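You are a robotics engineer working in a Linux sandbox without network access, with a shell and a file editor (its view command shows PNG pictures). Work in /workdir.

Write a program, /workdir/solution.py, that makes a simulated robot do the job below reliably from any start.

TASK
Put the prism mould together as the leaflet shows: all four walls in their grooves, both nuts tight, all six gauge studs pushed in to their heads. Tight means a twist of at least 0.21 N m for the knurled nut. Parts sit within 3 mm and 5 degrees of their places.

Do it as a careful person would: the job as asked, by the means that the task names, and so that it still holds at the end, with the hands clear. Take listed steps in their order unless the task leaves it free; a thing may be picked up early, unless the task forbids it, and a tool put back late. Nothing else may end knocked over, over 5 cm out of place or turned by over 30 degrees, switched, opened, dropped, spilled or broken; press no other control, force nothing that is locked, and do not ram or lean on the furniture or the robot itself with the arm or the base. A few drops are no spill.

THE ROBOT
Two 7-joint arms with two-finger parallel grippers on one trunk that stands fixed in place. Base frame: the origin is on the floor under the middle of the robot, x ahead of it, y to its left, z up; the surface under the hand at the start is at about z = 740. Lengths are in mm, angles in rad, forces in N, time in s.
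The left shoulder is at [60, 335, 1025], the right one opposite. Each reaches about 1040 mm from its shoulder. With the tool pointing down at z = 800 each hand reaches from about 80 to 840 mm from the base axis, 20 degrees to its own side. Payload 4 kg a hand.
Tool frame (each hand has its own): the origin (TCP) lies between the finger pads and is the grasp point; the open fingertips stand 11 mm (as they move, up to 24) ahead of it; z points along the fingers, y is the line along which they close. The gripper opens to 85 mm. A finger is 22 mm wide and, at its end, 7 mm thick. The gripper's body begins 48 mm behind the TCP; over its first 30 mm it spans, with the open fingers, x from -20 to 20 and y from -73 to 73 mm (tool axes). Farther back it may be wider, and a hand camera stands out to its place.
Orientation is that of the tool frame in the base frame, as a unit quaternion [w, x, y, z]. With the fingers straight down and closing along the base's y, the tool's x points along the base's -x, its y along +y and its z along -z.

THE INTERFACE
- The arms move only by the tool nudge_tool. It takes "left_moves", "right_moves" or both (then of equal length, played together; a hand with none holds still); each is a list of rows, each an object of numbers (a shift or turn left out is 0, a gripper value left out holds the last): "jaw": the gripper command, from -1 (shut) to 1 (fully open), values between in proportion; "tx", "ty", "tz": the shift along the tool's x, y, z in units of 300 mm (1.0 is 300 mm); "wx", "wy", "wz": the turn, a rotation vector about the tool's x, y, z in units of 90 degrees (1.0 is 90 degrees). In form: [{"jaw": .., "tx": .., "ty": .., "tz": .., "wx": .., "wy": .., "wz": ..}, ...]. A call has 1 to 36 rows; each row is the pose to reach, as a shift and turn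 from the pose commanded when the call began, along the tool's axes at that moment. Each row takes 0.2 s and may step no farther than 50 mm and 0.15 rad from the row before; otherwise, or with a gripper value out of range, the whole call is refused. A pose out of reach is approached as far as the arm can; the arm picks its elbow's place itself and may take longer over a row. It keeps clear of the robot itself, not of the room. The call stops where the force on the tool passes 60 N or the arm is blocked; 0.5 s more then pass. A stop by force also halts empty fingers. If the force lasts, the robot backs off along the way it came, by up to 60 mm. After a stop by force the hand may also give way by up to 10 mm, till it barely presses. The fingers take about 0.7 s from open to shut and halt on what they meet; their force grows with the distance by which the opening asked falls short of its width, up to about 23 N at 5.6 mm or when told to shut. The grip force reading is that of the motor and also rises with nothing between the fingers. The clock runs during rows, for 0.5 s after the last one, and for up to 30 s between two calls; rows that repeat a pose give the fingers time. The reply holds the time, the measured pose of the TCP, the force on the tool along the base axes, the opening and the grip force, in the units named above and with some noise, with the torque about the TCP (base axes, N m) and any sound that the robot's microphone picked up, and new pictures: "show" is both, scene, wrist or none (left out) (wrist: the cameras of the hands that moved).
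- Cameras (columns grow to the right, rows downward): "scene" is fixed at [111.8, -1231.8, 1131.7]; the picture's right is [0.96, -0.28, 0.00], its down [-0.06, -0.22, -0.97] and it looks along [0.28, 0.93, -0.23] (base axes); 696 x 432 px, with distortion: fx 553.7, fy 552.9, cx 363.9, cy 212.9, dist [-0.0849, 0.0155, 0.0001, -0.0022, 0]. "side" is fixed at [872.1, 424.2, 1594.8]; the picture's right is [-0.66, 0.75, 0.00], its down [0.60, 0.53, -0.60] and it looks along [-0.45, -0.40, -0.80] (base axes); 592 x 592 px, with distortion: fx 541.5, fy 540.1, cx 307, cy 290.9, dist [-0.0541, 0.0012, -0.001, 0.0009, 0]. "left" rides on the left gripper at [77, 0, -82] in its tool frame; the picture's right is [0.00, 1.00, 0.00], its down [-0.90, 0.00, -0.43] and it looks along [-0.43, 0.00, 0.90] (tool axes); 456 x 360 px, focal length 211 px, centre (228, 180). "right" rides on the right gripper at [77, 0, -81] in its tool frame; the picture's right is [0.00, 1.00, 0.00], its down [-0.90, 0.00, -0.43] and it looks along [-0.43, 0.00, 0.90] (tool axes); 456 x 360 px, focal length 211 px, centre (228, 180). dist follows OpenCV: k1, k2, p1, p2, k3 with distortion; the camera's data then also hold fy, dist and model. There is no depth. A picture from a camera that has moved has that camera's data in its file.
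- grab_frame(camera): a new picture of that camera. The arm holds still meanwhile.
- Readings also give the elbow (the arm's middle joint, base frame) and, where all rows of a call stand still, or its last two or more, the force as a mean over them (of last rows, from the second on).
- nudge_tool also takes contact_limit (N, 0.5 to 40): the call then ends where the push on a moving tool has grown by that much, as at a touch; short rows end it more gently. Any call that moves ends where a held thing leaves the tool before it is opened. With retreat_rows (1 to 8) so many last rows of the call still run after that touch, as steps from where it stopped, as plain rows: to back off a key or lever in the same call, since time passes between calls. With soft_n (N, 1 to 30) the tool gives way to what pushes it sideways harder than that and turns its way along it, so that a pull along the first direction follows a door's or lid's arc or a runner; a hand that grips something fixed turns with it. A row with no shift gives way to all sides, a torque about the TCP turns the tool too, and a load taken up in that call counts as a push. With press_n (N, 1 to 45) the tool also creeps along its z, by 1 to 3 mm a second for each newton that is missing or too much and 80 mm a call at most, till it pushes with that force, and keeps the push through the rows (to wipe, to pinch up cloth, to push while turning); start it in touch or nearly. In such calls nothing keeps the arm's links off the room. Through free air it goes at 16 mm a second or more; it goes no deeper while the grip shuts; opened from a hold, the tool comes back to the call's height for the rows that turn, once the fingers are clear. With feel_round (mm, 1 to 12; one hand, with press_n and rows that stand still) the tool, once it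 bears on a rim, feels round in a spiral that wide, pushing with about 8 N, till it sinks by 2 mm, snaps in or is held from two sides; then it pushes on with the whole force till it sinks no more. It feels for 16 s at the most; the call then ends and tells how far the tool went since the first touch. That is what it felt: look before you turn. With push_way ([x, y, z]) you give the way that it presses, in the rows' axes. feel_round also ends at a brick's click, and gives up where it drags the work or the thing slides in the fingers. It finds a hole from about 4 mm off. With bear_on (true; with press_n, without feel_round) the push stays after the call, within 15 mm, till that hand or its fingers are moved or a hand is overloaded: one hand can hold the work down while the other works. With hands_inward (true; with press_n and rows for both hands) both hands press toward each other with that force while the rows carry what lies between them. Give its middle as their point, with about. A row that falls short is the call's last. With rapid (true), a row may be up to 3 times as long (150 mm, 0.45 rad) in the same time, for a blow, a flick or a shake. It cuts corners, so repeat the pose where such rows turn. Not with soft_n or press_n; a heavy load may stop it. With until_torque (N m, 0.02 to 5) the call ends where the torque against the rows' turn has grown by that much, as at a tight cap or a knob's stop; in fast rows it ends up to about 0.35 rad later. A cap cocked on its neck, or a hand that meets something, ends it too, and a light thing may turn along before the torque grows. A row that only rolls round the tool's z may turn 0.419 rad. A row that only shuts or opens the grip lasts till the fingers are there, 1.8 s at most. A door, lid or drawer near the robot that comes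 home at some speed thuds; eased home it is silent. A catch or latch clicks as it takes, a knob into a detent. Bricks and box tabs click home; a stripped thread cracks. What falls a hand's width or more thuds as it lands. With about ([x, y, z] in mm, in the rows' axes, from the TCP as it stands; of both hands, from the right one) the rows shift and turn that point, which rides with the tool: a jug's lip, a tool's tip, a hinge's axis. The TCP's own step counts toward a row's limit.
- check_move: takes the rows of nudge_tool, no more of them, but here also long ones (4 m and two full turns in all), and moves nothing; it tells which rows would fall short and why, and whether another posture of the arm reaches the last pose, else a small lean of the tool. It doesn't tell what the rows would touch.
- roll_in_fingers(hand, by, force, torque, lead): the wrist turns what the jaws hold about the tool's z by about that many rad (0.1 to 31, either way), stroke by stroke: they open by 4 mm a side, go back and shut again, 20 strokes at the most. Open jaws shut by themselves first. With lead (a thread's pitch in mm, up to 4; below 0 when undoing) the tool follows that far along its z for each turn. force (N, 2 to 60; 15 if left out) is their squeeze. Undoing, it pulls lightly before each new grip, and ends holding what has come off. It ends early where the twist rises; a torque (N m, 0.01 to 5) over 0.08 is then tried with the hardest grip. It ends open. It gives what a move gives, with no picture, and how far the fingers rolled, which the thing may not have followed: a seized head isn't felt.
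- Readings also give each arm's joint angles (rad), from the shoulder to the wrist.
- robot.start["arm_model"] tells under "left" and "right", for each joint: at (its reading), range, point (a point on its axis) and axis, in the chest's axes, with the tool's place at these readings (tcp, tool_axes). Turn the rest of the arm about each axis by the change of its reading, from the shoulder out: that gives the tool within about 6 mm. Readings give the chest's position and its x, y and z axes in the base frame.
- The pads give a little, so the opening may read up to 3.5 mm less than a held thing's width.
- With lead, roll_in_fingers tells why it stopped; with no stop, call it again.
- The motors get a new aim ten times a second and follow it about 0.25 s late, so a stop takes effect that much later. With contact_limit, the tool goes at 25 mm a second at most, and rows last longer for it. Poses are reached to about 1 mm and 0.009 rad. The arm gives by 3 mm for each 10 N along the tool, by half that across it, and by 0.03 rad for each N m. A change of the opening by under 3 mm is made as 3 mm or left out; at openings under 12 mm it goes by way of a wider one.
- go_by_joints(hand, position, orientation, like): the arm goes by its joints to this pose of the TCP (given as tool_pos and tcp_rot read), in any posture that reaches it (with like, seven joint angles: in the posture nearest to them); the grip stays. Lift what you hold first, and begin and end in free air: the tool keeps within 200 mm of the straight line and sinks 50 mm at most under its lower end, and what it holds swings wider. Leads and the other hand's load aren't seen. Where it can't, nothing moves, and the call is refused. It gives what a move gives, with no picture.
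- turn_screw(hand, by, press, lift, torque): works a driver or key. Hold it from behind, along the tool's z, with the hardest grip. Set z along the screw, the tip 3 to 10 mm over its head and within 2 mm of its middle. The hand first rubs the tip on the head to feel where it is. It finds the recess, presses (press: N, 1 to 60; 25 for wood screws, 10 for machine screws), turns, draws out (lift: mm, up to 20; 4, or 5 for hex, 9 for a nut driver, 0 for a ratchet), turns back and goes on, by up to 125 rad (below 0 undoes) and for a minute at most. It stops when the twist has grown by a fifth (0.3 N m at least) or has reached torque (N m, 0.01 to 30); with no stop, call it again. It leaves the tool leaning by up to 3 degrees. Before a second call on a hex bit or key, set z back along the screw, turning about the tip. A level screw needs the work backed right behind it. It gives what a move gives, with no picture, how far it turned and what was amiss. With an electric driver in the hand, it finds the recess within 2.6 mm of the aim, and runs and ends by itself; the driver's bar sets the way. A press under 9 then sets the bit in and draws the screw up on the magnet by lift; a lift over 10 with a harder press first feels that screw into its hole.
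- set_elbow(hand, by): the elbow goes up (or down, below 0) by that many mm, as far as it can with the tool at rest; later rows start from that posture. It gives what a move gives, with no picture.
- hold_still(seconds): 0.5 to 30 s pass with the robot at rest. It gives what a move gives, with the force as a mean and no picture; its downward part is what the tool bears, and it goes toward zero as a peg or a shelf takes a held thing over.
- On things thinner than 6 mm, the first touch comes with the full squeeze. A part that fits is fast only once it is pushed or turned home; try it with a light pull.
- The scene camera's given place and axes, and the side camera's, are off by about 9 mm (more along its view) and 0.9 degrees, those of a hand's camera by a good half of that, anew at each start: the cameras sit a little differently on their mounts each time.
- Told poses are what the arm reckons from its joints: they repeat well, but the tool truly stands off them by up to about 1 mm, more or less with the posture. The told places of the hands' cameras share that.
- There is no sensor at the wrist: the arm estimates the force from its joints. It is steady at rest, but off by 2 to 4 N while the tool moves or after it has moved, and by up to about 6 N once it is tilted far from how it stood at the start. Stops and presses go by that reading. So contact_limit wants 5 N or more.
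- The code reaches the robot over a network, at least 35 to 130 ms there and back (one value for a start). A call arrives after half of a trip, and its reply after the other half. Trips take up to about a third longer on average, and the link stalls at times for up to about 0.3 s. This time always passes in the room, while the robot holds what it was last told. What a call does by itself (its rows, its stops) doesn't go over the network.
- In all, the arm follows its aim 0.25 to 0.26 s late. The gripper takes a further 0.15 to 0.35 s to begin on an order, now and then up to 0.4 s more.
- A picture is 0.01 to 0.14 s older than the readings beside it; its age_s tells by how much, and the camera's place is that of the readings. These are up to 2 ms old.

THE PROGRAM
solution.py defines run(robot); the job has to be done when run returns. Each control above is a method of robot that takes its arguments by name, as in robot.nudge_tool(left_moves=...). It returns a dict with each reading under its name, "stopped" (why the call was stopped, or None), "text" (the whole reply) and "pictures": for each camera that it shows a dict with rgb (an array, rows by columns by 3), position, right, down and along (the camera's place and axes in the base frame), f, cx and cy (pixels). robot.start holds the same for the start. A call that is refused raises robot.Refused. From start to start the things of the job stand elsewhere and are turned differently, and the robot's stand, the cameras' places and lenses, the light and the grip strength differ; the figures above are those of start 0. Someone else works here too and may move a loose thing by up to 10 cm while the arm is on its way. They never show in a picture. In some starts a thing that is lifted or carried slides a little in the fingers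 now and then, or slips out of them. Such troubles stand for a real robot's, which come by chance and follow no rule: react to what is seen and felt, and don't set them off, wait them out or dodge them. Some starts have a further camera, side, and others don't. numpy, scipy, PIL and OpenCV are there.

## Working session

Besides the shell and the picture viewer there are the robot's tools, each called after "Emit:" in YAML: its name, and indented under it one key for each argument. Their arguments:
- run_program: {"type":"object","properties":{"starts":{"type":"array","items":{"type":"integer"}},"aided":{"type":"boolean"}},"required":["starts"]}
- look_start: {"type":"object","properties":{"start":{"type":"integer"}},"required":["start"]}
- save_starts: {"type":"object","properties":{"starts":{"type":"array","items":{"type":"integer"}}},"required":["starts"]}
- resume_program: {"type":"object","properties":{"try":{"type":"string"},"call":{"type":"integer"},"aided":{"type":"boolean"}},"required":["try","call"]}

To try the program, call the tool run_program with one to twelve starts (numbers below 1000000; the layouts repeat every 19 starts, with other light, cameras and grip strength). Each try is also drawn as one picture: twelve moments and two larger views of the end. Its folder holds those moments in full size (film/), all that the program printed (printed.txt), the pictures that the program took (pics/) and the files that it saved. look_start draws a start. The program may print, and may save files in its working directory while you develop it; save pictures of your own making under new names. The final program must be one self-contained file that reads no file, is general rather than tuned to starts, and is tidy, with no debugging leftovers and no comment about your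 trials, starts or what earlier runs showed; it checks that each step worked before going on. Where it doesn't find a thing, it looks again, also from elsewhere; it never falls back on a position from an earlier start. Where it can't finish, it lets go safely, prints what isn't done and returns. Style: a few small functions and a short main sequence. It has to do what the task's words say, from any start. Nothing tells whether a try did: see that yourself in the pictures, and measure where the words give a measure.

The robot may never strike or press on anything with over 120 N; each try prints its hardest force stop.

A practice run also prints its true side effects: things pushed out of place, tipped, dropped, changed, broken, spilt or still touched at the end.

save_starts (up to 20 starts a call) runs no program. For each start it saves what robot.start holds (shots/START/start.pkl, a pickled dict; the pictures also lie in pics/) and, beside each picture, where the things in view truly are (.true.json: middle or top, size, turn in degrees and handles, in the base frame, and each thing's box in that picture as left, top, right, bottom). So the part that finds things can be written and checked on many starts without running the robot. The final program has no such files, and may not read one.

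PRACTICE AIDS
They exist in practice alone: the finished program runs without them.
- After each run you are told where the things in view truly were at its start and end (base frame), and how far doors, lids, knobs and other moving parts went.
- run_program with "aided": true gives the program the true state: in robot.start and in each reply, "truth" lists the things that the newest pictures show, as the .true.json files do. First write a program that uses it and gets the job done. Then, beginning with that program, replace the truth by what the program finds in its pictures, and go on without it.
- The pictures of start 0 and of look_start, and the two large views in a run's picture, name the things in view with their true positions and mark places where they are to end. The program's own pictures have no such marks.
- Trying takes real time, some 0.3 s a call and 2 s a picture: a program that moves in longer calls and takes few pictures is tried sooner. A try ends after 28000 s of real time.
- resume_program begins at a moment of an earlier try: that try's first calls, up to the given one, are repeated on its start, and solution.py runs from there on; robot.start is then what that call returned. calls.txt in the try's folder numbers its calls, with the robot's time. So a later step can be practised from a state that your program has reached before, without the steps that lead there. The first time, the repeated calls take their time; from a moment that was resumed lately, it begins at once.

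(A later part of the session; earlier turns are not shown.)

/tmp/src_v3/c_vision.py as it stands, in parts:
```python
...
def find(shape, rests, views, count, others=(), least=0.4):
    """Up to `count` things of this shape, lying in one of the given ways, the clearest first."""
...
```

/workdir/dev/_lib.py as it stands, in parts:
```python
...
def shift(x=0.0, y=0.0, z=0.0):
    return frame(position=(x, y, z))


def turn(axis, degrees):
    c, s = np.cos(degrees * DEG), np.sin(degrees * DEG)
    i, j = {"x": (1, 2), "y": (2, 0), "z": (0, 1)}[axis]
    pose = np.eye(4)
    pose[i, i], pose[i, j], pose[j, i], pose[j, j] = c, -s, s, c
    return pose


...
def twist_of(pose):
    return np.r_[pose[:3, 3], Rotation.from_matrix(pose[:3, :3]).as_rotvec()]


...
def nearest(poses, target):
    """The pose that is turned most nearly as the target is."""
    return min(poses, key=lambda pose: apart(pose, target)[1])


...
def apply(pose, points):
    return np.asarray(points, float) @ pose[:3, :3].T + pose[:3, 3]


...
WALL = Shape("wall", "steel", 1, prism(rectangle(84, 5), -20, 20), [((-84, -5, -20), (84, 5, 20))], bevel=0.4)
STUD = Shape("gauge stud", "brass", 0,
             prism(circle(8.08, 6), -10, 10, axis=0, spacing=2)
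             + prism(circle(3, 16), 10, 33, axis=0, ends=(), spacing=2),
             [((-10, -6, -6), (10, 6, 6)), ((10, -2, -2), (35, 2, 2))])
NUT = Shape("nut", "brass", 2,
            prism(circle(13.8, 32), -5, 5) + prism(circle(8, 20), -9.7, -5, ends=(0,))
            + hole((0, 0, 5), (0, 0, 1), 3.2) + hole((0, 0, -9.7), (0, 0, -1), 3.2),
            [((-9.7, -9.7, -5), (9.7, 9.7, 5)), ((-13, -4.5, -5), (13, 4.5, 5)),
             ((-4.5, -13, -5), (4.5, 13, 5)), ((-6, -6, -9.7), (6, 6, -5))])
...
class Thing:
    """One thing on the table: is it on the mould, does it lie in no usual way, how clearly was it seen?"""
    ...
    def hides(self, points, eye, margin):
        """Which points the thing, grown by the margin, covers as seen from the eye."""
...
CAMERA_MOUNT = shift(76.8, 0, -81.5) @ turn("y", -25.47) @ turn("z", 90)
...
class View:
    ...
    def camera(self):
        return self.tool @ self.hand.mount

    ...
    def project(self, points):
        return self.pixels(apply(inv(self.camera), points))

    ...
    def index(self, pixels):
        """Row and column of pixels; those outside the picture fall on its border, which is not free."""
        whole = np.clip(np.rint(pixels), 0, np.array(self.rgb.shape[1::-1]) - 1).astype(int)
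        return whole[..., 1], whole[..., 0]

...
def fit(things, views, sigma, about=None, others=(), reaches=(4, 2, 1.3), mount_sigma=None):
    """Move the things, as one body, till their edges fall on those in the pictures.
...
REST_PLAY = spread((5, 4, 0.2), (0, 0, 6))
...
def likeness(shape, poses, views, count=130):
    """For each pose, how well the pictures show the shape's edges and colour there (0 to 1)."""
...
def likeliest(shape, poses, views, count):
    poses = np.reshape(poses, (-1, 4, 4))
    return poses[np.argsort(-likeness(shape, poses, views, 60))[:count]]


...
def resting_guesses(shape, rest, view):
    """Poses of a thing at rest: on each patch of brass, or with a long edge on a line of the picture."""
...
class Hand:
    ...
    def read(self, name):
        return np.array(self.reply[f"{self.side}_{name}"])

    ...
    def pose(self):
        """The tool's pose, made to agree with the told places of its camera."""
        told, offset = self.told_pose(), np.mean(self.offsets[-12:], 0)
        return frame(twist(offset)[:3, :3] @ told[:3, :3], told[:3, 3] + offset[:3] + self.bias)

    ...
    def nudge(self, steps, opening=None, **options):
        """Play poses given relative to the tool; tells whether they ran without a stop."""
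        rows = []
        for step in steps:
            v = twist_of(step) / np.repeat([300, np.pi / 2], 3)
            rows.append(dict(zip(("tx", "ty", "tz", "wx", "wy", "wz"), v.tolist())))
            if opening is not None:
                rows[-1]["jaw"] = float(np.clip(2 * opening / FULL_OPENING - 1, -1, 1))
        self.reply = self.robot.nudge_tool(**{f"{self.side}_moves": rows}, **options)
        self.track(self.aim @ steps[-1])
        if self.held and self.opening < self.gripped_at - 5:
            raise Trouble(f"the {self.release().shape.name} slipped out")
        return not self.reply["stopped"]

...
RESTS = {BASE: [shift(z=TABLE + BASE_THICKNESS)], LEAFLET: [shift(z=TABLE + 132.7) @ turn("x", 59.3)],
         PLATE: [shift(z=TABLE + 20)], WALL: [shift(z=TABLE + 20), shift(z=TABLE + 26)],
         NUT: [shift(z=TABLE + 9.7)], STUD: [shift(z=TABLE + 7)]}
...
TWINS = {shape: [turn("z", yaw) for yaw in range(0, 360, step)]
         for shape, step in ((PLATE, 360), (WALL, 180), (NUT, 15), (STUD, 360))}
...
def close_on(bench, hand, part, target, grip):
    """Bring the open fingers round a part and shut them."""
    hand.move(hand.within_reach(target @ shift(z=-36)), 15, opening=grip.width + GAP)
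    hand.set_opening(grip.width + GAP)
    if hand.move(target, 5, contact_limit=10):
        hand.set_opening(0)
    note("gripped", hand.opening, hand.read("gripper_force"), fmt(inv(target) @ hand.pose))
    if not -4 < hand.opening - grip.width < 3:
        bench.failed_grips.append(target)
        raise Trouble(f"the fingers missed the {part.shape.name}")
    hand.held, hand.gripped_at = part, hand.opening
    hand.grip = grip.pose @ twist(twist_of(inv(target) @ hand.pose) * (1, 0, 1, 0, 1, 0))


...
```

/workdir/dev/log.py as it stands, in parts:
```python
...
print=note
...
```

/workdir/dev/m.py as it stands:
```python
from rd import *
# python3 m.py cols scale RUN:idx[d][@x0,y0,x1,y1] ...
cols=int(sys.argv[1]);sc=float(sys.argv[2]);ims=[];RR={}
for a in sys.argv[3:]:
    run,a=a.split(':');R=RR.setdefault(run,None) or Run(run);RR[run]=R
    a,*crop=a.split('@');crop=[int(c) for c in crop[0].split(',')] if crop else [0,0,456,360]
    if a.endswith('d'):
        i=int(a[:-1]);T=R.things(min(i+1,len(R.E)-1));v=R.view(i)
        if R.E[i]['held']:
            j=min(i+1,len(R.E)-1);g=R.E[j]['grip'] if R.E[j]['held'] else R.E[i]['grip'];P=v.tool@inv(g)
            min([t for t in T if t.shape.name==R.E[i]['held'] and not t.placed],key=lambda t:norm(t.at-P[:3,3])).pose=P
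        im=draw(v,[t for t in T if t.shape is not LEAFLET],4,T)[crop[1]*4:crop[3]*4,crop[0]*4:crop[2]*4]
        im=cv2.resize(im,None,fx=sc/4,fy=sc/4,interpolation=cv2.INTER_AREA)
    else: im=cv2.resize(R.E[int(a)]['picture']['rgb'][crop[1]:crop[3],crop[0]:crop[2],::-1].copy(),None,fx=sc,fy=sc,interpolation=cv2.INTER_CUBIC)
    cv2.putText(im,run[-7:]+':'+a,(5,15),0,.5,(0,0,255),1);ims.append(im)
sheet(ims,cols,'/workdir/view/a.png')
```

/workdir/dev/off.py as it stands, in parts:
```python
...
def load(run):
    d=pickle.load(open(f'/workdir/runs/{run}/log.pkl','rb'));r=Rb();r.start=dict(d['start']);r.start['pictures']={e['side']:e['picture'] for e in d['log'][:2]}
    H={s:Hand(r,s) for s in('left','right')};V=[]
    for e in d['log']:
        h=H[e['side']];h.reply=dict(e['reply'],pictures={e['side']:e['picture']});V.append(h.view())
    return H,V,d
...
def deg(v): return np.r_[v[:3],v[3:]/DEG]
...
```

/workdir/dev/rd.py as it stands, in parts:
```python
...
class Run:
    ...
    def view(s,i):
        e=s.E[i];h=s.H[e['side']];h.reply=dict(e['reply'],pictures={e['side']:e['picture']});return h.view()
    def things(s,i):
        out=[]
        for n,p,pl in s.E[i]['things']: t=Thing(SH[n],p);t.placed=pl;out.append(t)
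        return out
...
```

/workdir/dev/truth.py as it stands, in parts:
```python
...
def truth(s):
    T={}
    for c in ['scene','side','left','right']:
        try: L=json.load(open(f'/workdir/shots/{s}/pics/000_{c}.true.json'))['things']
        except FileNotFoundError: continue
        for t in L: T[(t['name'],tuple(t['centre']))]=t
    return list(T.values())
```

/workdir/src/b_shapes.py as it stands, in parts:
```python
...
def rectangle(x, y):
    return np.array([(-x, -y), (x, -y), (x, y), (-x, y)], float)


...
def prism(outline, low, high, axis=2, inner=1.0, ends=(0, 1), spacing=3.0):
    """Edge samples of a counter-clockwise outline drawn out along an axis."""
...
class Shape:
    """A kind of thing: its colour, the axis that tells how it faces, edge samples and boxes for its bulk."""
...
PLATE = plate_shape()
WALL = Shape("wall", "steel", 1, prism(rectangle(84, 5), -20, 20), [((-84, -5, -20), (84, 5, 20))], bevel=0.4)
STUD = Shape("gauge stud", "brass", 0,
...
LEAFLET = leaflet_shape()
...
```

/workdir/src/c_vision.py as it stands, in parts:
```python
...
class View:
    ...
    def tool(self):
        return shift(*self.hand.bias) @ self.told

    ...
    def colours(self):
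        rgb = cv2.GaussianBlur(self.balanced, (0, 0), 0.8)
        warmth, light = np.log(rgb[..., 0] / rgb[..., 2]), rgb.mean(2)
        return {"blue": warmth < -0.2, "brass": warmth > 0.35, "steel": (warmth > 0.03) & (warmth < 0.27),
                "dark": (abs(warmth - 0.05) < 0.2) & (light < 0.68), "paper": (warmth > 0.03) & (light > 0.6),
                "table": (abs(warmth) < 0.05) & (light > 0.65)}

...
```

```bash
cd /workdir; cat > dev/h2.py <<'EOF'
import sys,re
F=lambda l,k:[float(a) for a in re.findall(r'-?\d+\.\d+',l.split(k)[1])]
for run in sys.argv[1:]:
    out=[];cur=None
    for l in open(f'/workdir/runs/{run}/dbg.txt'):
        w=l.split()
        if len(w)<3: continue
        if w[2]=='==':
            cur=None
            if w[3]=='wall': cur=dict(n=w[0],side=w[4][0],z=F(l,'[')[2],held=[],off=[],L=[],b=0,g=[0]*3,c=[0]*4);out.append(cur)
        elif cur is not None:
            if w[2]=='close': cur['c']=F(l,'look')
            if w[2]=='gripped': cur['g']=F(l,'[')
            if w[2]=='held': cur['held'].append(F(l,'held'))
            if w[2]=='off': cur['off'].append(F(l,'off'))
            if w[2]=='level': cur['L'].append(F(l,'level'))
            if w[2]=='mould': cur['b']=F(l,'mould')[-1]
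            if w[2]=='seated': cur['s']=F(l,'seated')
    for c in out:
        if 's' in c: print(run[-7:],c['n'],c['side'],'z%.0f'%c['z'],'close %.2f dx %.1f dz %.1f'%(c['c'][0],c['c'][1],c['c'][3]),'| grip corr %.1f'%c['held'][0][0],'| L %.1f'%c['L'][-1][2],'| in: off x %.1f y %.1f'%tuple(c['off'][-1][:2]),'held x %.1f z %.1f'%(c['held'][-1][0],c['held'][-1][2]),'| base z %.1f'%c['b'],'seat x %.1f z %.1f'%(c['s'][1],c['s'][3]))
EOF
python3 dev/h2.py 014_start{1,6,7,8,9,10,11}
```

```text
_start1 201 l z766 close 0.90 dx -0.1 dz 0.0 | grip corr 0.4 | L 0.4 | in: off x -0.5 y 0.1 held x -0.0 z -0.2 | base z 753.3 seat x -0.7 z -0.6
_start1 243 l z760 close 0.84 dx 0.1 dz -0.2 | grip corr 0.2 | L 0.6 | in: off x -0.5 y 0.0 held x 0.0 z -0.2 | base z 753.2 seat x -0.9 z -0.5
_start1 283 l z760 close 0.81 dx 0.5 dz -0.4 | grip corr 0.4 | L 0.8 | in: off x 0.3 y 0.0 held x -0.4 z -0.2 | base z 753.2 seat x -0.3 z -0.6
_start1 323 l z760 close 0.79 dx 0.4 dz -0.3 | grip corr 0.2 | L 0.5 | in: off x 0.3 y 0.5 held x -0.1 z -0.2 | base z 753.4 seat x -0.7 z -0.7
_start6 201 l z759 close 0.83 dx -0.1 dz 0.2 | grip corr -2.6 | L -0.3 | in: off x 0.4 y 0.4 held x 0.0 z -0.1 | base z 753.0 seat x 1.1 z -1.1
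_start6 252 l z766 close 0.86 dx 0.8 dz -0.5 | grip corr -2.1 | L 0.5 | in: off x -0.6 y 0.2 held x 0.6 z -0.1 | base z 752.9 seat x 0.3 z -0.1
_start6 292 l z766 close 0.84 dx 0.7 dz -0.3 | grip corr -2.8 | L 0.6 | in: off x -0.9 y -0.2 held x 0.6 z -0.1 | base z 752.9 seat x 1.3 z -0.5
_start6 332 l z766 close 0.86 dx 1.0 dz -0.5 | grip corr -2.9 | L 0.7 | in: off x -1.2 y -0.9 held x 1.1 z -0.1 | base z 753.1 seat x 0.5 z -0.5
_start7 238 r z2 close 0.90 dx -0.8 dz 5.7 | grip corr 0.3 | L -0.8 | in: off x -0.5 y -0.3 held x 0.2 z -0.0 | base z 754.3 seat x -0.2 z -0.6
_start7 278 l z766 close 0.88 dx 0.4 dz -0.6 | grip corr 0.4 | L 0.4 | in: off x -0.6 y 0.0 held x 0.1 z -0.0 | base z 752.9 seat x -0.2 z -0.3
_start7 320 l z766 close 0.88 dx -0.5 dz -0.1 | grip corr 0.4 | L 0.7 | in: off x 0.8 y 0.2 held x 0.1 z -0.0 | base z 752.9 seat x -0.2 z -0.2
_start7 360 l z760 close 0.84 dx -0.0 dz -0.5 | grip corr 0.3 | L 0.6 | in: off x 1.4 y 0.8 held x -0.1 z -0.0 | base z 752.6 seat x -0.1 z -0.3
_start8 255 r z760 close 0.82 dx 0.3 dz -0.4 | grip corr 0.6 | L 0.3 | in: off x -0.1 y -0.7 held x 0.0 z -0.0 | base z 753.5 seat x -0.3 z -0.8
_start8 295 r z1 close 0.80 dx 0.6 dz -0.5 | grip corr 0.1 | L -0.3 | in: off x 0.1 y 0.3 held x 0.0 z -0.1 | base z 753.3 seat x -0.0 z -0.6
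_start8 335 l z765 close 0.90 dx -0.3 dz 0.0 | grip corr 0.0 | L 0.3 | in: off x 0.3 y -0.1 held x 0.0 z -0.1 | base z 753.3 seat x 0.4 z -0.9
_start8 377 l z760 close 0.83 dx -0.3 dz -0.4 | grip corr 0.8 | L 1.6 | in: off x -1.9 y -0.7 held x -1.8 z -0.0 | base z 753.2 seat x -0.9 z -0.1
_start9 201 l z759 close 0.84 dx 0.0 dz -0.1 | grip corr 0.3 | L -0.3 | in: off x 0.1 y 1.0 held x -0.0 z -0.2 | base z 753.1 seat x -0.6 z -0.5
_start9 243 l z766 close 0.88 dx -0.2 dz -0.3 | grip corr 0.4 | L 0.4 | in: off x -0.4 y 0.6 held x -0.2 z -0.1 | base z 753.3 seat x -0.1 z -0.8
_start9 283 l z759 close 0.84 dx 0.2 dz 0.1 | grip corr 0.2 | L 0.3 | in: off x 0.3 y -0.1 held x -0.0 z -0.1 | base z 753.3 seat x -0.0 z -0.8
_start9 323 l z766 close 0.90 dx 0.7 dz -0.2 | grip corr 0.5 | L 0.6 | in: off x -0.1 y -0.7 held x -0.5 z -0.1 | base z 753.5 seat x -0.2 z -0.9
start10 224 l z760 close 0.85 dx 0.6 dz -0.2 | grip corr 0.3 | L -0.2 | in: off x 0.0 y 0.5 held x -0.1 z -0.1 | base z 754.0 seat x -0.1 z -0.6
start10 266 l z766 close 0.87 dx 0.4 dz -0.3 | grip corr 0.4 | L 0.6 | in: off x 0.9 y 0.6 held x -0.3 z -0.2 | base z 754.2 seat x 0.9 z -0.4
start10 306 l z766 close 0.88 dx -0.3 dz -0.5 | grip corr -0.5 | L 0.1 | in: off x 0.8 y -0.2 held x -0.1 z -0.3 | base z 754.0 seat x 0.4 z -0.7
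start10 346 l z766 close 0.89 dx 0.8 dz -0.4 | grip corr 0.2 | L 0.6 | in: off x 0.1 y 1.2 held x -0.3 z -0.0 | base z 753.5 seat x 0.1 z -0.8
start11 202 l z765 close 0.88 dx 0.1 dz 0.1 | grip corr 0.1 | L 2.8 | in: off x 0.8 y 0.3 held x -0.4 z -0.0 | base z 753.0 seat x -0.3 z -1.2
start11 278 l z765 close 0.85 dx 1.1 dz -0.1 | grip corr 0.4 | L 0.4 | in: off x 0.0 y 0.2 held x -0.1 z -0.2 | base z 752.8 seat x -0.5 z -0.6
start11 382 r z760 close 0.82 dx -0.0 dz -0.5 | grip corr -0.7 | L 0.1 | in: off x -0.0 y -0.4 held x -0.2 z -0.2 | base z 753.4 seat x 1.4 z -0.4
```

```bash
cd /workdir/dev; python3 m.py 3 1 014_start11:72 014_start11:74d 014_start11:97d 014_start5:78d 014_start7:40d 014_start8:40d
```

```text
(no output)
```

View /workdir/view/a.png

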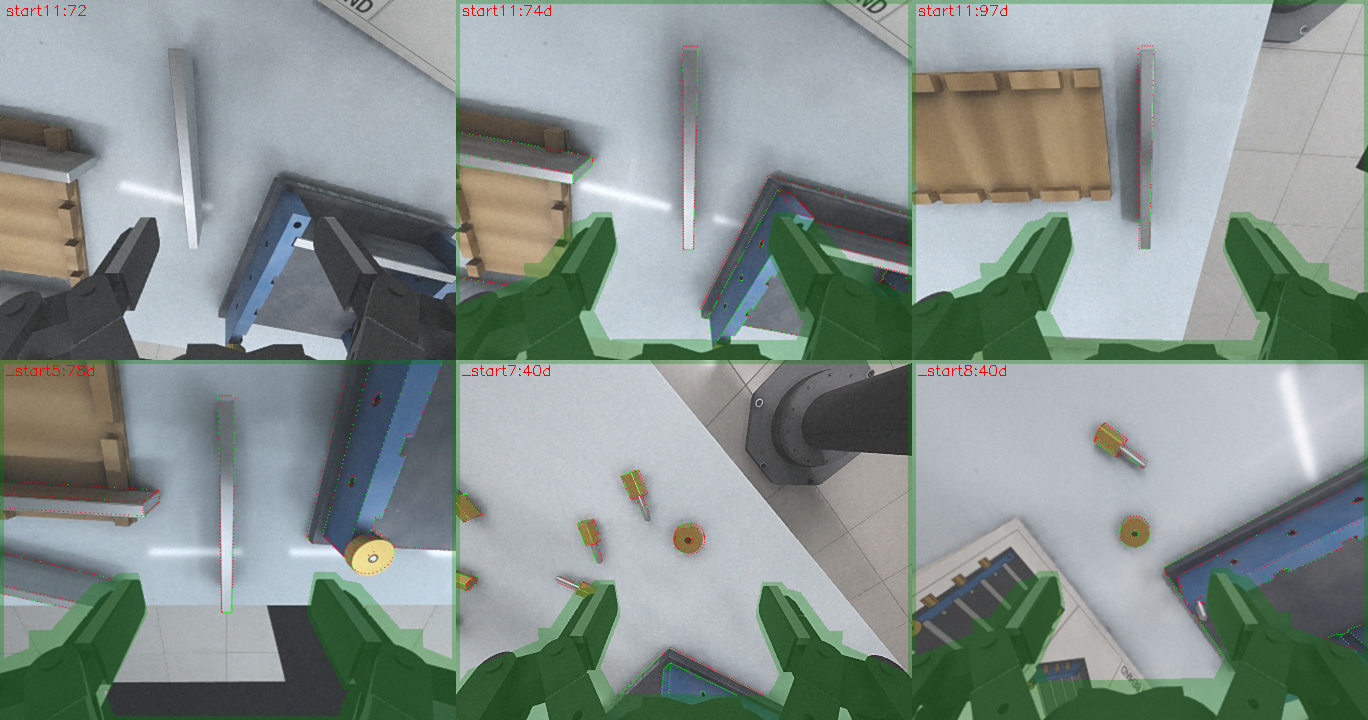

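```bash
cd /workdir; python3 - <<'EOF'
import json,glob,collections
S=collections.defaultdict(set)
for f in glob.glob('shots/*/pics/*scene.true.json')+glob.glob('shots/*/pics/*side.true.json'):
    d=json.load(open(f));d=d if isinstance(d,list) else d.get('things',d)
    for t in d: S[t['name']].add(tuple(t['size']))
for k,v in S.items(): print(k,sorted(v)[:6],len(v))
EOF
cd dev; python3 m.py 4 5 014_start11:74@205,30,265,90 014_start11:74d@205,30,265,90 014_start11:74@205,205,265,265 014_start11:74d@205,205,265,265 014_start11:95@185,30,245,90 014_start11:97d@205,30,265,90 014_start11:95@205,205,265,265 014_start11:97d@205,205,265,265
```

```text
mould base [(210.0, 220.0, 69.0)] 1
end plate [(16.0, 204.0, 40.0)] 1
mould wall [(168.0, 10.0, 40.0)] 1
gauge stud [(14.0, 16.0, 45.0)] 1
knurled nut [(28.0, 28.0, 15.0)] 1
wooden holder [(120.0, 200.0, 16.0)] 1
leaflet [(420.0, 193.0, 265.0)] 1
```

View /workdir/view/a.png

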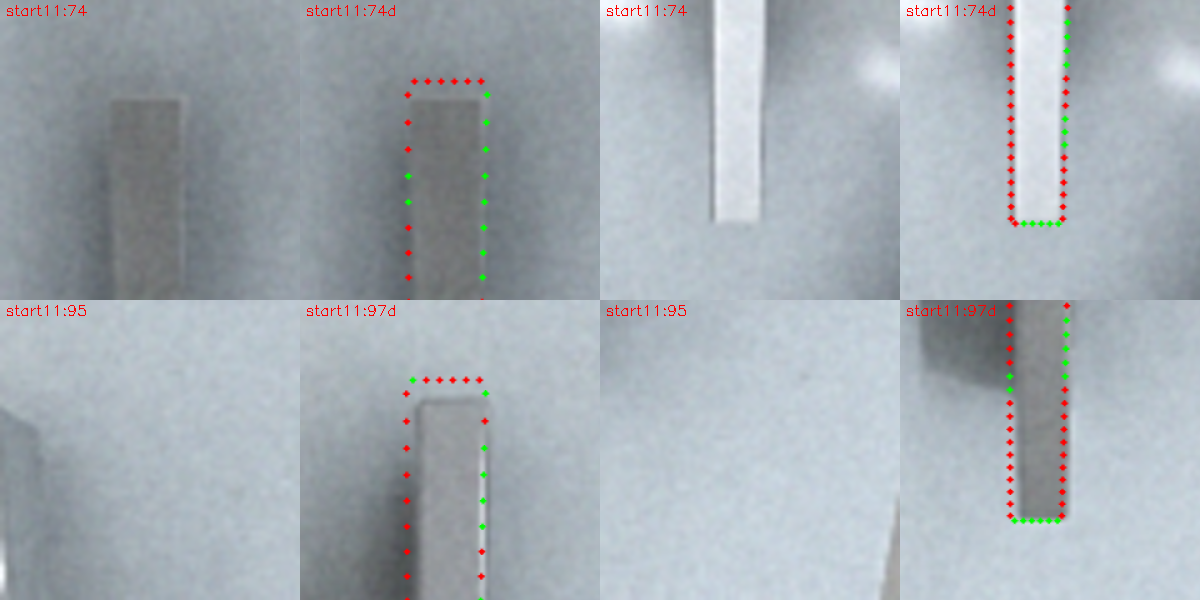

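```bash
cd /workdir/dev; cat > w1.py <<'EOF'
from rd import *
import re
for run in sys.argv[1:]:
    R=Run(run);L=open(f'/workdir/runs/{run}/dbg.txt').read().split('\n')
    for k,l in enumerate(L):
        if '== wall' in l:
            idx=[int(x.split()[3]) for x in L[k+1:k+4] if ' view ' in x]
            if len(idx)<3: continue
            at=np.array([float(a) for a in re.findall(r'-?\d+\.\d*',l.split('[')[1])[:3]])
            T=R.things(min(idx[-1]+1,len(R.E)-1));w=min([t for t in T if t.shape is WALL],key=lambda t:norm(t.at-at))
            v=R.view(idx[-1]);out=[]
            for end in(-1,1):
                xs=np.arange(74,94,.1)*end
                prof=sum(cv2.remap(v.channels,v.project(apply(w.pose,np.c_[xs,xs*0+y,xs*0+20]))[None].astype(np.float32),None,cv2.INTER_CUBIC)[0] for y in(-2,-1,0,1,2))/5
                sl=norm(gaussian_filter1d(prof,5,axis=0,order=1),axis=1)*10;out.append((xs[sl.argmax()],sl.max(),v.project(apply(w.pose,[(84*end,0,20)]))[0,1]))
            out.sort(key=lambda o:o[2])
            print(run[-7:],idx[-1],w.at.round(1),'top %.1f (%.0f) bottom %.1f (%.0f) length %.1f'%(abs(out[0][0])-84,out[0][1],abs(out[1][0])-84,out[1][1],abs(out[0][0]-out[1][0])),'f',v.focal,'mount',deg(twist_of(inv(CAMERA_MOUNT)@v.hand.mount)))
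EOF
python3 w1.py 014_start{1,5,6,9,10,11}
```

```text
_start1 62 [545.8 470.4 765.6] top -0.4 (52) bottom -1.2 (72) length 166.4 f 211.2 mount [ 3.8  -0.37  2.09 -0.19  0.3  -0.53]
_start1 74 [408.3 288.6 759.8] top -0.2 (30) bottom -1.9 (63) length 165.9 f 211.2 mount [ 3.8  -0.37  2.09 -0.19  0.3  -0.53]
_start1 86 [391.1 523.8 759.6] top 0.1 (51) bottom -2.0 (45) length 166.1 f 211.2 mount [ 3.8  -0.37  2.09 -0.19  0.3  -0.53]
_start1 98 [731.4 186.3 759.5] top -1.0 (26) bottom -1.2 (62) length 165.8 f 211.2 mount [ 3.8  -0.37  2.09 -0.19  0.3  -0.53]
_start5 62 [642.2 381.3 765.3] top -0.0 (60) bottom -1.6 (29) length 166.4 f 211.2 mount [ 0.2   3.54 10.98  0.35  0.18  0.05]
_start5 78 [521.  245.  759.9] top -2.5 (29) bottom -0.7 (27) length 164.8 f 211.2 mount [ 0.2   3.54 10.98  0.35  0.18  0.05]
_start5 89 [520.5 244.9 759.9] top -2.4 (24) bottom -1.4 (15) length 164.2 f 211.2 mount [ 0.2   3.54 10.98  0.35  0.18  0.05]
_start6 62 [620.9 417.4 759.5] top -0.8 (49) bottom -1.4 (35) length 165.8 f 211.2 mount [-2.21  2.78 18.3  -0.25  0.25 -0.43]
_start6 76 [443.1 441.3 765.5] top 0.7 (20) bottom -3.1 (58) length 165.6 f 211.2 mount [-2.21  2.78 18.3  -0.25  0.25 -0.43]
_start6 88 [542.7 433.1 765.4] top 0.3 (28) bottom -3.3 (50) length 165.0 f 211.2 mount [-2.21  2.78 18.3  -0.25  0.25 -0.43]
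_start6 100 [393.1 445.7 765.4] top 0.2 (23) bottom -2.9 (58) length 165.3 f 211.2 mount [-2.21  2.78 18.3  -0.25  0.25 -0.43]
_start9 62 [601.1 346.7 759.4] top -0.2 (63) bottom -1.6 (41) length 166.2 f 211.2 mount [-2.56  2.31 -2.24  0.02 -0.25  0.1 ]
_start9 74 [496.9 317.3 765.6] top -0.6 (74) bottom -1.2 (37) length 166.2 f 211.2 mount [-2.56  2.31 -2.24  0.02 -0.25  0.1 ]
_start9 86 [675.3 170.8 759.5] top -0.1 (21) bottom -1.7 (89) length 166.2 f 211.2 mount [-2.56  2.31 -2.24  0.02 -0.25  0.1 ]
_start9 98 [397.3 325.3 765.5] top -0.0 (35) bottom -1.6 (59) length 166.4 f 211.2 mount [-2.56  2.31 -2.24  0.02 -0.25  0.1 ]
start10 65 [637.9 233.4 759.9] top -0.3 (55) bottom -0.9 (36) length 166.8 f 211.2 mount [ 6.22 -0.32  6.54 -0.15  0.08 -0.15]
start10 77 [342.1 318.3 765.9] top -0.3 (59) bottom -1.4 (36) length 166.3 f 211.2 mount [ 6.22 -0.32  6.54 -0.15  0.08 -0.15]
start10 89 [390.4 325.  765.6] top -0.1 (49) bottom -0.5 (84) length 167.4 f 211.2 mount [ 6.22 -0.32  6.54 -0.15  0.08 -0.15]
start10 101 [440.8 331.1 765.6] top -0.2 (45) bottom -0.8 (52) length 167.0 f 211.2 mount [ 6.22 -0.32  6.54 -0.15  0.08 -0.15]
start11 62 [556.7 435.8 765.4] top -0.6 (62) bottom -1.3 (47) length 166.1 f 211.2 mount [-4.06  1.42  3.14 -0.18 -0.27  0.04]
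start11 74 [694.3 274.8 759.3] top -2.1 (24) bottom -0.9 (22) length 165.0 f 211.2 mount [-4.06  1.42  3.14 -0.18 -0.27  0.04]
start11 85 [656.1 445.3 765.3] top -0.0 (40) bottom -2.4 (52) length 165.6 f 211.2 mount [-4.06  1.42  3.14 -0.18 -0.27  0.04]
start11 97 [444.5 439.9 759.8] top -1.8 (35) bottom -0.5 (71) length 165.7 f 211.2 mount [-4.06  1.42  3.14 -0.18 -0.27  0.04]
start11 113 [413.9 142.4 759.5] top -0.2 (53) bottom -0.8 (23) length 167.0 f 211.2 mount [0.8  2.11 5.98 0.36 0.4  0.33]
start11 125 [694.1 274.6 759.5] top -2.0 (23) bottom -1.6 (20) length 164.4 f 211.2 mount [-4.06  1.42  3.14 -0.18 -0.27  0.04]
start11 148 [694.7 275.7 757.2] top -2.4 (19) bottom 1.5 (22) length 167.1 f 211.2 mount [-4.06  1.42  3.14 -0.18 -0.27  0.04]
```

```bash
cd /workdir
for s in 7 8; do grep -A45 "missed the nut" runs/014_start$s/dbg.txt | grep "stock nut"; done; grep "stock wall" runs/014_start11/dbg.txt runs/014_start5/dbg.txt | cut -c12-; awk '$1>=434' runs/014_start11/dbg.txt | grep "  view" | awk '{printf "%s:%s ",$1,$4}'; echo; awk '$1>=400 && $1<=436' runs/014_start7/dbg.txt | cut -c1-170 | sed 's/nudge_tool//; s/contact_limit/cl/'
```

```text
 162  342.8 stock nut [ 717. -349.  750.] 0.87 [ 521. -190.  750.] 0.79
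 162  339.8 stock nut [ 667. -231.  750.] 0.86 [ 861. -435.  750.] 0.74
art11/dbg.txt:  52  103.1 stock wall [557. 436. 765.] 0.87 [694. 275. 759.] 0.80 [445. 441. 760.] 0.77 [656. 445. 765.] 0.76
art11/dbg.txt: 278  930.1 stock wall [656. 444. 765.] 0.80 [445. 441. 760.] 0.80 [694. 274. 760.] 0.76
art11/dbg.txt: 382 1145.0 stock wall [415. 142. 760.] 0.78 [694. 275. 760.] 0.73
art11/dbg.txt: 462 1316.5 stock wall
art5/dbg.txt:  52  105.4 stock wall [832. 392. 760.] 0.88 [642. 382. 766.] 0.85 [542. 388. 765.] 0.83 [463. 437. 759.] 0.77
art5/dbg.txt: 263  892.9 stock wall [832. 392. 760.] 0.88 [521. 245. 760.] 0.86 [542. 387. 766.] 0.81 [463. 437. 760.] 0.67
art5/dbg.txt: 303  987.3 stock wall [521. 245. 760.] 0.84 [542. 388. 766.] 0.84 [832. 392. 760.] 0.83 [462. 437. 760.] 0.78
434:125 439:126 442:127 445:128 448:129 453:130 456:131 459:132 462:133 465:134 468:135 471:136 474:137 477:138 480:139 483:140 486:141 489:142 492:143 495:144 498:145 502:146 504:147 506:148 
 400 1195.0   view 116 left
 400 1195.0 mould 0.89 [-0.17 0.09 -0.28 | 0.16 -0.05 0.05] [648.94  -1.02 752.65]
 400 1195.0 seated 0.96 [-0.10 -0.18 -0.32 | 0.07 0.36 -0.27] [ 0.16 -0.79]
 400 1195.0 plan gauge stud 4.51 inf
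 400 1195.0 == gauge stud left [ 431.19 -294.49  746.94] width 15 cost 4.51 lean [-25.29  12.02   0.  ]
 404 1201.8   view 117 left
 404 1201.8 close look 0.80 [0.31 -0.05 0.03 | -0.00 -0.00 -0.94]
 407 1207.7   >  {'cl': 10} [ 430.4 -299.1  769.1] F [ 0.4 -1.6  2. ] M [ 0.56 -0.15 -0.29] 29.30 
 408 1209.2 gripped 16.10 28.6 [-0.03 0.18 -0.02 | 0.27 0.15 -0.09]
 409 1210.0   view 118 left
 409 1210.0 held [1.48 0.14 -0.01 | -0.00 0.00 0.06] 16.10 [ 0.7 -1.4  1.7]
 415 1225.4   view 119 left
 417 1227.9   view 120 left
 419 1230.0   view 121 left
 419 1230.0 held [0.11 -0.02 -0.02 | 0.00 -0.81 0.02] 16.10 [ 1.4 -1.8 -1.6]
 419 1230.0 mould 0.87 [0.28 -0.49 0.05 | -0.47 -0.02 0.10] [649.38  -0.67 752.7 ]
 419 1230.0    off [-33.67 0.99 56.33 | 0.40 -0.60 0.09] gap [33.67 33.67]
 420 1233.8   >  {'cl': 10} [798.7 -29.6 795.1] F [-1.2 -2.7  2.3] M [ 0.71 -0.16  0.02] 16.10 
 421 1234.6   view 122 left
 421 1234.6 held [-0.08 -0.13 -0.64 | -0.00 0.58 -0.02] 16.10 [-1.2 -2.9  2. ]
 421 1234.6 mould 0.88 [0.08 0.01 -0.05 | -0.01 0.10 -0.05] [649.36  -0.59 752.65]
 421 1234.6    off [-31.39 -0.02 0.50 | -0.10 -0.09 0.18] gap [31.39 31.39]
 421 1234.6 attempt 25 0.00
 422 1236.2   >  {'cl': 10} [794.4 -30.5 795. ] F [ 1.4 -2.8  0.8] M [ 0.7   0.31 -0.16] 16.10 
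 423 1238.6   >  {'cl': 12} [786.1 -31.6 794.9] F [-1.1 -3.7  2.4] M [ 0.73 -0.1  -0.16] 16.10 
 424 1239.4   view 123 left
 424 1239.4 held [-0.00 -0.03 -0.49 | -0.00 0.02 -0.00] 16.10 [-1.2 -4.1  2.3]
 424 1239.4 mould 0.88 [0.10 -0.08 -0.15 | -0.00 -0.00 -0.01] [649.43  -0.48 752.51]
 424 1239.4    off [-18.70 -0.27 -0.08 | 0.02 -0.05 -0.28] gap [18.7 18.7]
 425 1242.7   >  {'cl': 18} [765.9 -34.6 794.9] F [ 2.  -3.8  1.5] M [ 0.7  -0.09 -0.17] 16.10 
 430 1250.8   view 124 left
 432 1253.5   view 125 left
 434 1256.6   view 126 left
 434 1256.6 mould 0.89 [0.02 0.29 0.27 | 0.02 0.08 -0.14] [649.14  -0.51 752.78]
 434 1256.6 seated 0.53 [0.00 -0.05 0.16 | 0.59 -0.44 -0.12] [-0. -0.]
 434 1256.6 Looking again: the gauge stud is not in its place
```

```bash
cd /workdir/dev; grep -h seated ../runs/014_start*/dbg.txt | awk '{print $4}' | sort | head -14 | tr '\n' ' '; grep "stock gauge" ../runs/014_start7/dbg.txt | head -5 | cut -c1-190; python3 m.py 4 .75 014_start7:124 014_start7:126d 014_start7:136 014_start7:137 014_start11:130 014_start11:131 014_start11:132 014_start11:133
```

```text
0.47 0.47 0.50 0.53 0.67 0.67 0.68 0.70 0.71 0.71 0.71 0.72 0.72 0.72   52  102.4 stock gauge stud [ 557. -387.  747.] 0.86 [ 556. -254.  747.] 0.84 [ 432. -294.  747.] 0.84 [ 640. -357.  747.] 0.84 [ 668. -214.  747.] 0.83 [ 496. -295.  747.] 0.81
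 162  342.8 stock gauge stud [ 557. -387.  747.] 0.84 [ 640. -358.  747.] 0.80 [ 497. -295.  747.] 0.78 [ 431. -294.  747.] 0.78 [ 668. -214.  747.] 0.76 [ 556. -254.  747.] 0.75
 466 1324.9 stock gauge stud [ 668. -215.  747.] 0.82 [ 640. -358.  747.] 0.81 [ 557. -387.  747.] 0.81 [ 555. -254.  747.] 0.79 [ 496. -295.  747.] 0.75
 518 1430.2 stock gauge stud [ 557. -387.  747.] 0.85 [ 668. -214.  747.] 0.82 [ 640. -358.  747.] 0.81 [ 556. -255.  747.] 0.75 [ 496. -295.  747.] 0.75 [582. 349. 747.] 0.64
 586 1578.7 stock gauge stud [ 668. -214.  747.] 0.79 [ 556. -255.  747.] 0.79 [ 640. -358.  747.] 0.79 [415. -69. 747.] 0.73 [ 496. -296.  747.] 0.70 [583. 349. 747.] 0.66
```

View /workdir/view/a.png

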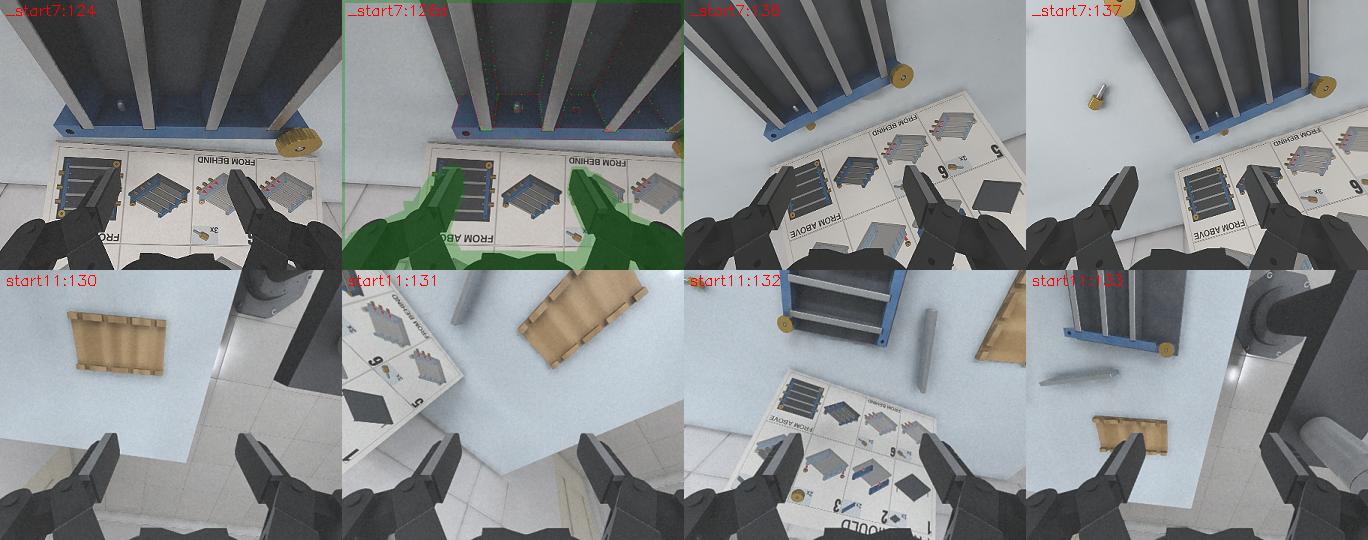

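```bash
cd /workdir/dev; cat > k1.py <<'EOF'
from rd import *
def feats(v,P):
    w=v.index(v.project(P));ok=v.free[w];c=cv2.GaussianBlur(v.balanced,(0,0),.8)[w][ok]
    return np.c_[np.log(c[:,0]/c[:,2]),np.log(c[:,0]/c[:,1]),np.log(c[:,1]/c[:,2]),c.mean(1)]
A={k:[] for k in('walltop','wallside','brass','wood','table')}
for s in(1,5,6,7,8,9,10,11):
    R=Run(f'014_start{s}');T=R.things(19);V=[R.view(i) for i in range(2,18)]
    hold=[t for t in truth(s) if t['name']=='wooden holder']
    B={k:[] for k in A}
    for v in V:
        eye=v.camera[:3,3]
        def vis(P,me): return P[~np.any([t.hides(P,eye,2) for t in T if t is not me],0)]
        for t in T:
            if norm(t.at-eye)>480: continue
            if t.shape is WALL:
                B['walltop'].append(feats(v,vis(apply(t.pose,WALL.top),t)))
                y=apply(inv(t.pose),eye)[1]
                if abs(y)>80: B['wallside'].append(feats(v,vis(apply(t.pose,np.c_[WALL.top[:,0],WALL.top[:,0]*0+5*np.sign(y),WALL.top[:,0]*0+5]),t)))
            if t.shape in(NUT,STUD): B['brass'].append(feats(v,vis(apply(t.pose,t.shape.top),t)))
        for h in hold:
            g=np.mgrid[-45:46:9,-85:86:9,3:4].reshape(3,-1).T;P=apply(shift(*h['centre'])@turn('z',h['yaw']),g)
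            if norm(P[0]-eye)<520: B['wood'].append(feats(v,vis(P,None)))
        g=np.mgrid[400:720:20,-450:450:20,740:741].reshape(3,-1).T.astype(float);B['table'].append(feats(v,vis(g,None)))
    for k in A:
        if B[k]: A[k].append(np.vstack(B[k]))
    print(s,*['%s %s'%(k,np.percentile(A[k][-1][:,0],[10,50,90]).round(3)) for k in A if B[k]])
for k in A:
    X=np.vstack(A[k]);print(k,len(X));print(np.percentile(np.c_[X,X[:,2]-2*X[:,1]],[3,10,30,50,70,90,97],axis=0).T)
EOF
python3 k1.py
```

```text
1 walltop [0.04 0.06 0.07] wallside [-0.03 -0.01  0.01] brass [0.43 0.7  0.81] wood [0.48 0.55 0.59] table [-0.01  0.    0.01]
5 walltop [0.03 0.06 0.12] wallside [-0.03  0.18  0.4 ] brass [0.42 0.66 0.79] wood [0.39 0.51 0.56] table [-0.01  0.    0.11]
6 walltop [0.04 0.05 0.09] wallside [-0.02  0.04  0.29] brass [0.36 0.71 0.8 ] wood [0.29 0.48 0.54] table [-0.01 -0.    0.01]
7 walltop [0.04 0.06 0.09] wallside [-0.03  0.01  0.4 ] brass [0.46 0.69 0.81] wood [0.25 0.43 0.56] table [-0.01  0.    0.02]
8 walltop [0.03 0.04 0.1 ] wallside [-0.03 -0.02  0.27] brass [0.49 0.72 0.79] wood [0.46 0.52 0.56] table [-0.01  0.    0.33]
9 walltop [0.05 0.06 0.1 ] wallside [-0.03 -0.02  0.34] brass [0.39 0.69 0.78] table [-0.01  0.    0.02]
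10 walltop [0.05 0.06 0.09] wallside [-0.03 -0.02  0.37] brass [0.46 0.65 0.76] wood [0.25 0.39 0.55] table [-0.01  0.    0.02]
11 walltop [0.04 0.06 0.08] wallside [-0.03 -0.01  0.36] brass [0.45 0.69 0.8 ] wood [0.41 0.51 0.56] table [-0.01  0.    0.02]
walltop 1631
[[ 0.03  0.04  0.05  0.06  0.07  0.09  0.12]
 [ 0.02  0.02  0.03  0.03  0.04  0.05  0.06]
 [ 0.01  0.01  0.02  0.03  0.03  0.04  0.06]
 [ 0.61  0.65  0.69  0.71  0.75  0.9   1.05]
 [-0.08 -0.07 -0.05 -0.04 -0.03 -0.02 -0.01]]
wallside 882
[[-0.04 -0.03 -0.02 -0.01  0.02  0.36  0.42]
 [-0.03 -0.03 -0.02 -0.01  0.01  0.17  0.19]
 [-0.02 -0.01 -0.    0.    0.02  0.19  0.23]
 [ 0.36  0.44  0.54  0.65  0.68  0.72  0.74]
 [-0.17 -0.14 -0.02  0.02  0.03  0.05  0.06]]
brass 4330
[[ 0.32  0.43  0.59  0.69  0.75  0.8   0.82]
 [ 0.1   0.12  0.16  0.18  0.2   0.22  0.22]
 [ 0.22  0.31  0.43  0.5   0.55  0.58  0.6 ]
 [ 0.52  0.55  0.6   0.65  0.76  0.98  1.08]
 [-0.01  0.03  0.1   0.13  0.16  0.18  0.21]]
wood 4104
[[ 0.24  0.31  0.46  0.51  0.53  0.56  0.58]
 [ 0.12  0.16  0.2   0.22  0.23  0.24  0.25]
 [ 0.12  0.16  0.25  0.29  0.31  0.33  0.34]
 [ 0.31  0.35  0.47  0.57  0.63  0.7   0.74]
 [-0.21 -0.18 -0.16 -0.15 -0.13 -0.11 -0.1 ]]
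table 24450
[[-0.02 -0.01 -0.    0.    0.    0.02  0.49]
 [-0.01 -0.01 -0.   -0.    0.    0.01  0.21]
 [-0.01 -0.01 -0.    0.    0.    0.01  0.27]
 [ 0.5   0.74  0.93  0.97  1.    1.04  1.08]
 [-0.14 -0.02 -0.01  0.    0.01  0.02  0.03]]
```

```bash
cd /workdir; python3 - <<'EOF'
import re
p='src/c_vision.py';s=open(p).read()
s=s.replace('''        warmth, light = np.log(rgb[..., 0] / rgb[..., 2]), rgb.mean(2)
        return {"blue": warmth < -0.2, "brass": warmth > 0.35, "steel": (warmth > 0.03) & (warmth < 0.27),
''','''        (red, green, blue), light = np.log(rgb).transpose(2, 0, 1), rgb.mean(2)
        warmth, yellow = red - blue, 3 * green - 2 * red - blue > -0.05
        return {"blue": warmth < -0.2, "brass": (warmth > 0.3) & yellow, "steel": (warmth > 0.018) & (warmth < 0.27),
''')
open(p,'w').write(s)
p='src/b_shapes.py';s=open(p).read()
s=s.replace('''WALL = Shape("wall", "steel", 1, prism(rectangle(84, 5), -20, 20), [((-84, -5, -20), (84, 5, 20))], bevel=0.4)''','''WALL = Shape("wall", "steel", 1, prism(rectangle(83.2, 4.8), -20, 20), [((-84, -5, -20), (84, 5, 20))], bevel=0.6)''')
open(p,'w').write(s)
EOF
cd dev; cat > w2.py <<'EOF'
from rd import *
import re
for run in sys.argv[1:]:
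    R=Run(run);L=open(f'/workdir/runs/{run}/dbg.txt').read().split('\n');out=[]
    for k,l in enumerate(L):
        if '== wall' in l:
            idx=[int(x.split()[3]) for x in L[k+1:k+4] if ' view ' in x]
            if len(idx)<3: continue
            at=np.array([float(a) for a in re.findall(r'-?\d+\.\d*',l.split('[')[1])[:3]])
            T=R.things(min(idx[-1]+1,len(R.E)-1));w=min([t for t in T if t.shape is WALL],key=lambda t:norm(t.at-at))
            V=[R.view(i) for i in idx];F=find(WALL,RESTS[WALL],V,2,[t for t in T if t is not w],least=.3)
            F=[f for f in F if norm(f.at-w.at)<12]
            if not F: out.append('%d MISS'%idx[-1]);continue
            P=nearest(F[0].pose@np.array(TWINS[WALL]),w.pose);e=deg(twist_of(inv(w.pose)@P));sg=-np.sign(V[-1].tool[:3,0]@w.pose[:3,0])
            out.append('%d: %.2f x%.1f y%.1f z%.1f'%(idx[-1],F[0].score,e[0]*sg,e[1],e[2]))
    print(run,' | '.join(out),flush=True)
R=Run('014_start11');V=[R.view(i) for i in range(126,134)];T=[t for t in R.things(135) if t.placed or t.shape is LEAFLET]
print([(t.at.round(),round(t.score,2)) for t in find(WALL,RESTS[WALL],V,3,T,least=.2)])
EOF
python3 w2.py 014_start{1,5,6,9,10,11}
```

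```text
014_start1 62: 0.92 x-0.3 y1.0 z0.2 | 74: 0.88 x-0.7 y1.1 z0.0 | 86: 0.84 x-0.9 y-1.0 z-0.2 | 98: 0.84 x0.1 y-1.0 z0.1
014_start5 62: 0.89 x-0.7 y-1.4 z0.2 | 78: 0.76 x1.1 y-0.1 z-0.2 | 89: 0.76 x0.6 y-0.3 z-0.0
014_start6 62: 0.85 x-0.0 y-1.3 z0.1 | 76: 0.88 x-1.8 y1.0 z-0.1 | 88: 0.89 x-1.8 y0.9 z-0.1 | 100: 0.89 x-1.8 y1.0 z-0.0
014_start9 62: 0.86 x-0.5 y-0.8 z0.2 | 74: 0.91 x-0.3 y-0.7 z0.1 | 86: 0.87 x-0.4 y0.7 z0.1 | 98: 0.93 x-0.7 y0.7 z0.1
014_start10 65: 0.87 x-0.1 y0.2 z0.1 | 77: 0.90 x-0.4 y0.2 z0.1 | 89: 0.89 x-0.7 y-0.1 z0.1 | 101: 0.91 x-0.4 y0.2 z0.1
014_start11 62: 0.90 x-0.3 y-1.2 z0.1 | 74 MISS | 85: 0.88 x-1.0 y1.2 z0.1 | 97: 0.86 x0.9 y1.2 z-0.1 | 113: 0.80 x-0.4 y0.5 z0.5 | 125 MISS | 148 MISS
[(array([693., 274., 760.]), np.float64(0.75)), (array([ 539., -605.,  760.]), np.float64(0.52))]
```

```bash
cd /workdir/dev; cat > x.py <<'EOF'
from rd import *
R=Run('014_start11');V=[R.view(i) for i in(72,73,74)];T=R.things(75);w=min(T,key=lambda t:norm(t.at-(694,275,760)));O=[t for t in T if t is not w]
print([likeness(WALL,w.pose[None],[v],600) for v in V])
for v in V:
    c=cv2.GaussianBlur(v.balanced,(0,0),.8)[v.index(v.project(apply(w.pose,WALL.top)))];print(np.log(c[:,0]/c[:,2]).round(2))
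    G=np.array([g for r in RESTS[WALL] for g in resting_guesses(WALL,r,v)]);d=norm(G[:,:3,3]-w.at,axis=1);L=likeness(WALL,G,[v],60)
    print(len(G),d.min(),L[d<6].max() if d.min()<6 else None,np.sort(-L)[[0,399]])
t=Thing(WALL,w.pose);print(fit([t],V,REST_PLAY,others=O),t.at)
print([(f.at,f.score) for f in find(WALL,RESTS[WALL],V,2,O,least=0)])
poses = [pose for view in V for pose in likeliest(WALL, [guess for rest in RESTS[WALL] for guess in resting_guesses(WALL, rest, view)], [view], 400)]
sc=likeness(WALL,np.array(poses),V);print([(poses[i][:3,3].round(),round(sc[i],2)) for i in np.argsort(-sc)[:200:12]])
EOF
python3 x.py
```

```text
[array([0.7]), array([0.69]), array([0.81])]
[0.06 0.05 0.04 0.04 0.05 0.05 0.05 0.05 0.07 0.05 0.06 0.05 0.05 0.05]
11052 1.006818054074743 0.7901474923798533 [-0.92 -0.57]
[0.06 0.07 0.05 0.05 0.04 0.05 0.05 0.04 0.05 0.05 0.06 0.05 0.05 0.05]
8836 1.0709867805634863 0.7588181088450199 [-0.86 -0.51]
[0.07 0.07 0.04 0.05 0.05 0.06 0.05 0.04 0.05 0.04 0.04 0.04 0.04 0.04]
11744 0.7001785971638773 0.9154886792796527 [-0.95 -0.67]
0.9267769713437903 [693.57 274.46 759.11]
[(array([828.19, 162.88, 766.  ]), np.float64(0.7412641354208469))]
[(array([833., 159., 766.]), np.float64(0.9)), (array([829., 135., 766.]), np.float64(0.87)), (array([835., 145., 760.]), np.float64(0.85)), (array([828., 163., 766.]), np.float64(0.84)), (array([826., 145., 766.]), np.float64(0.83)), (array([653., 447., 760.]), np.float64(0.82)), (array([826., 145., 766.]), np.float64(0.82)), (array([828., 144., 760.]), np.float64(0.81)), (array([825., 141., 766.]), np.float64(0.81)), (array([834., 140., 760.]), np.float64(0.8)), (array([835., 158., 760.]), np.float64(0.8)), (array([657.,  43., 766.]), np.float64(0.79)), (array([832., 126., 760.]), np.float64(0.79)), (array([838.,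 165., 760.]), np.float64(0.78)), (array([826., 150., 766.]), np.float64(0.78)), (array([836., 155., 760.]), np.float64(0.77)), (array([656.,  36., 766.]), np.float64(0.77))]
```

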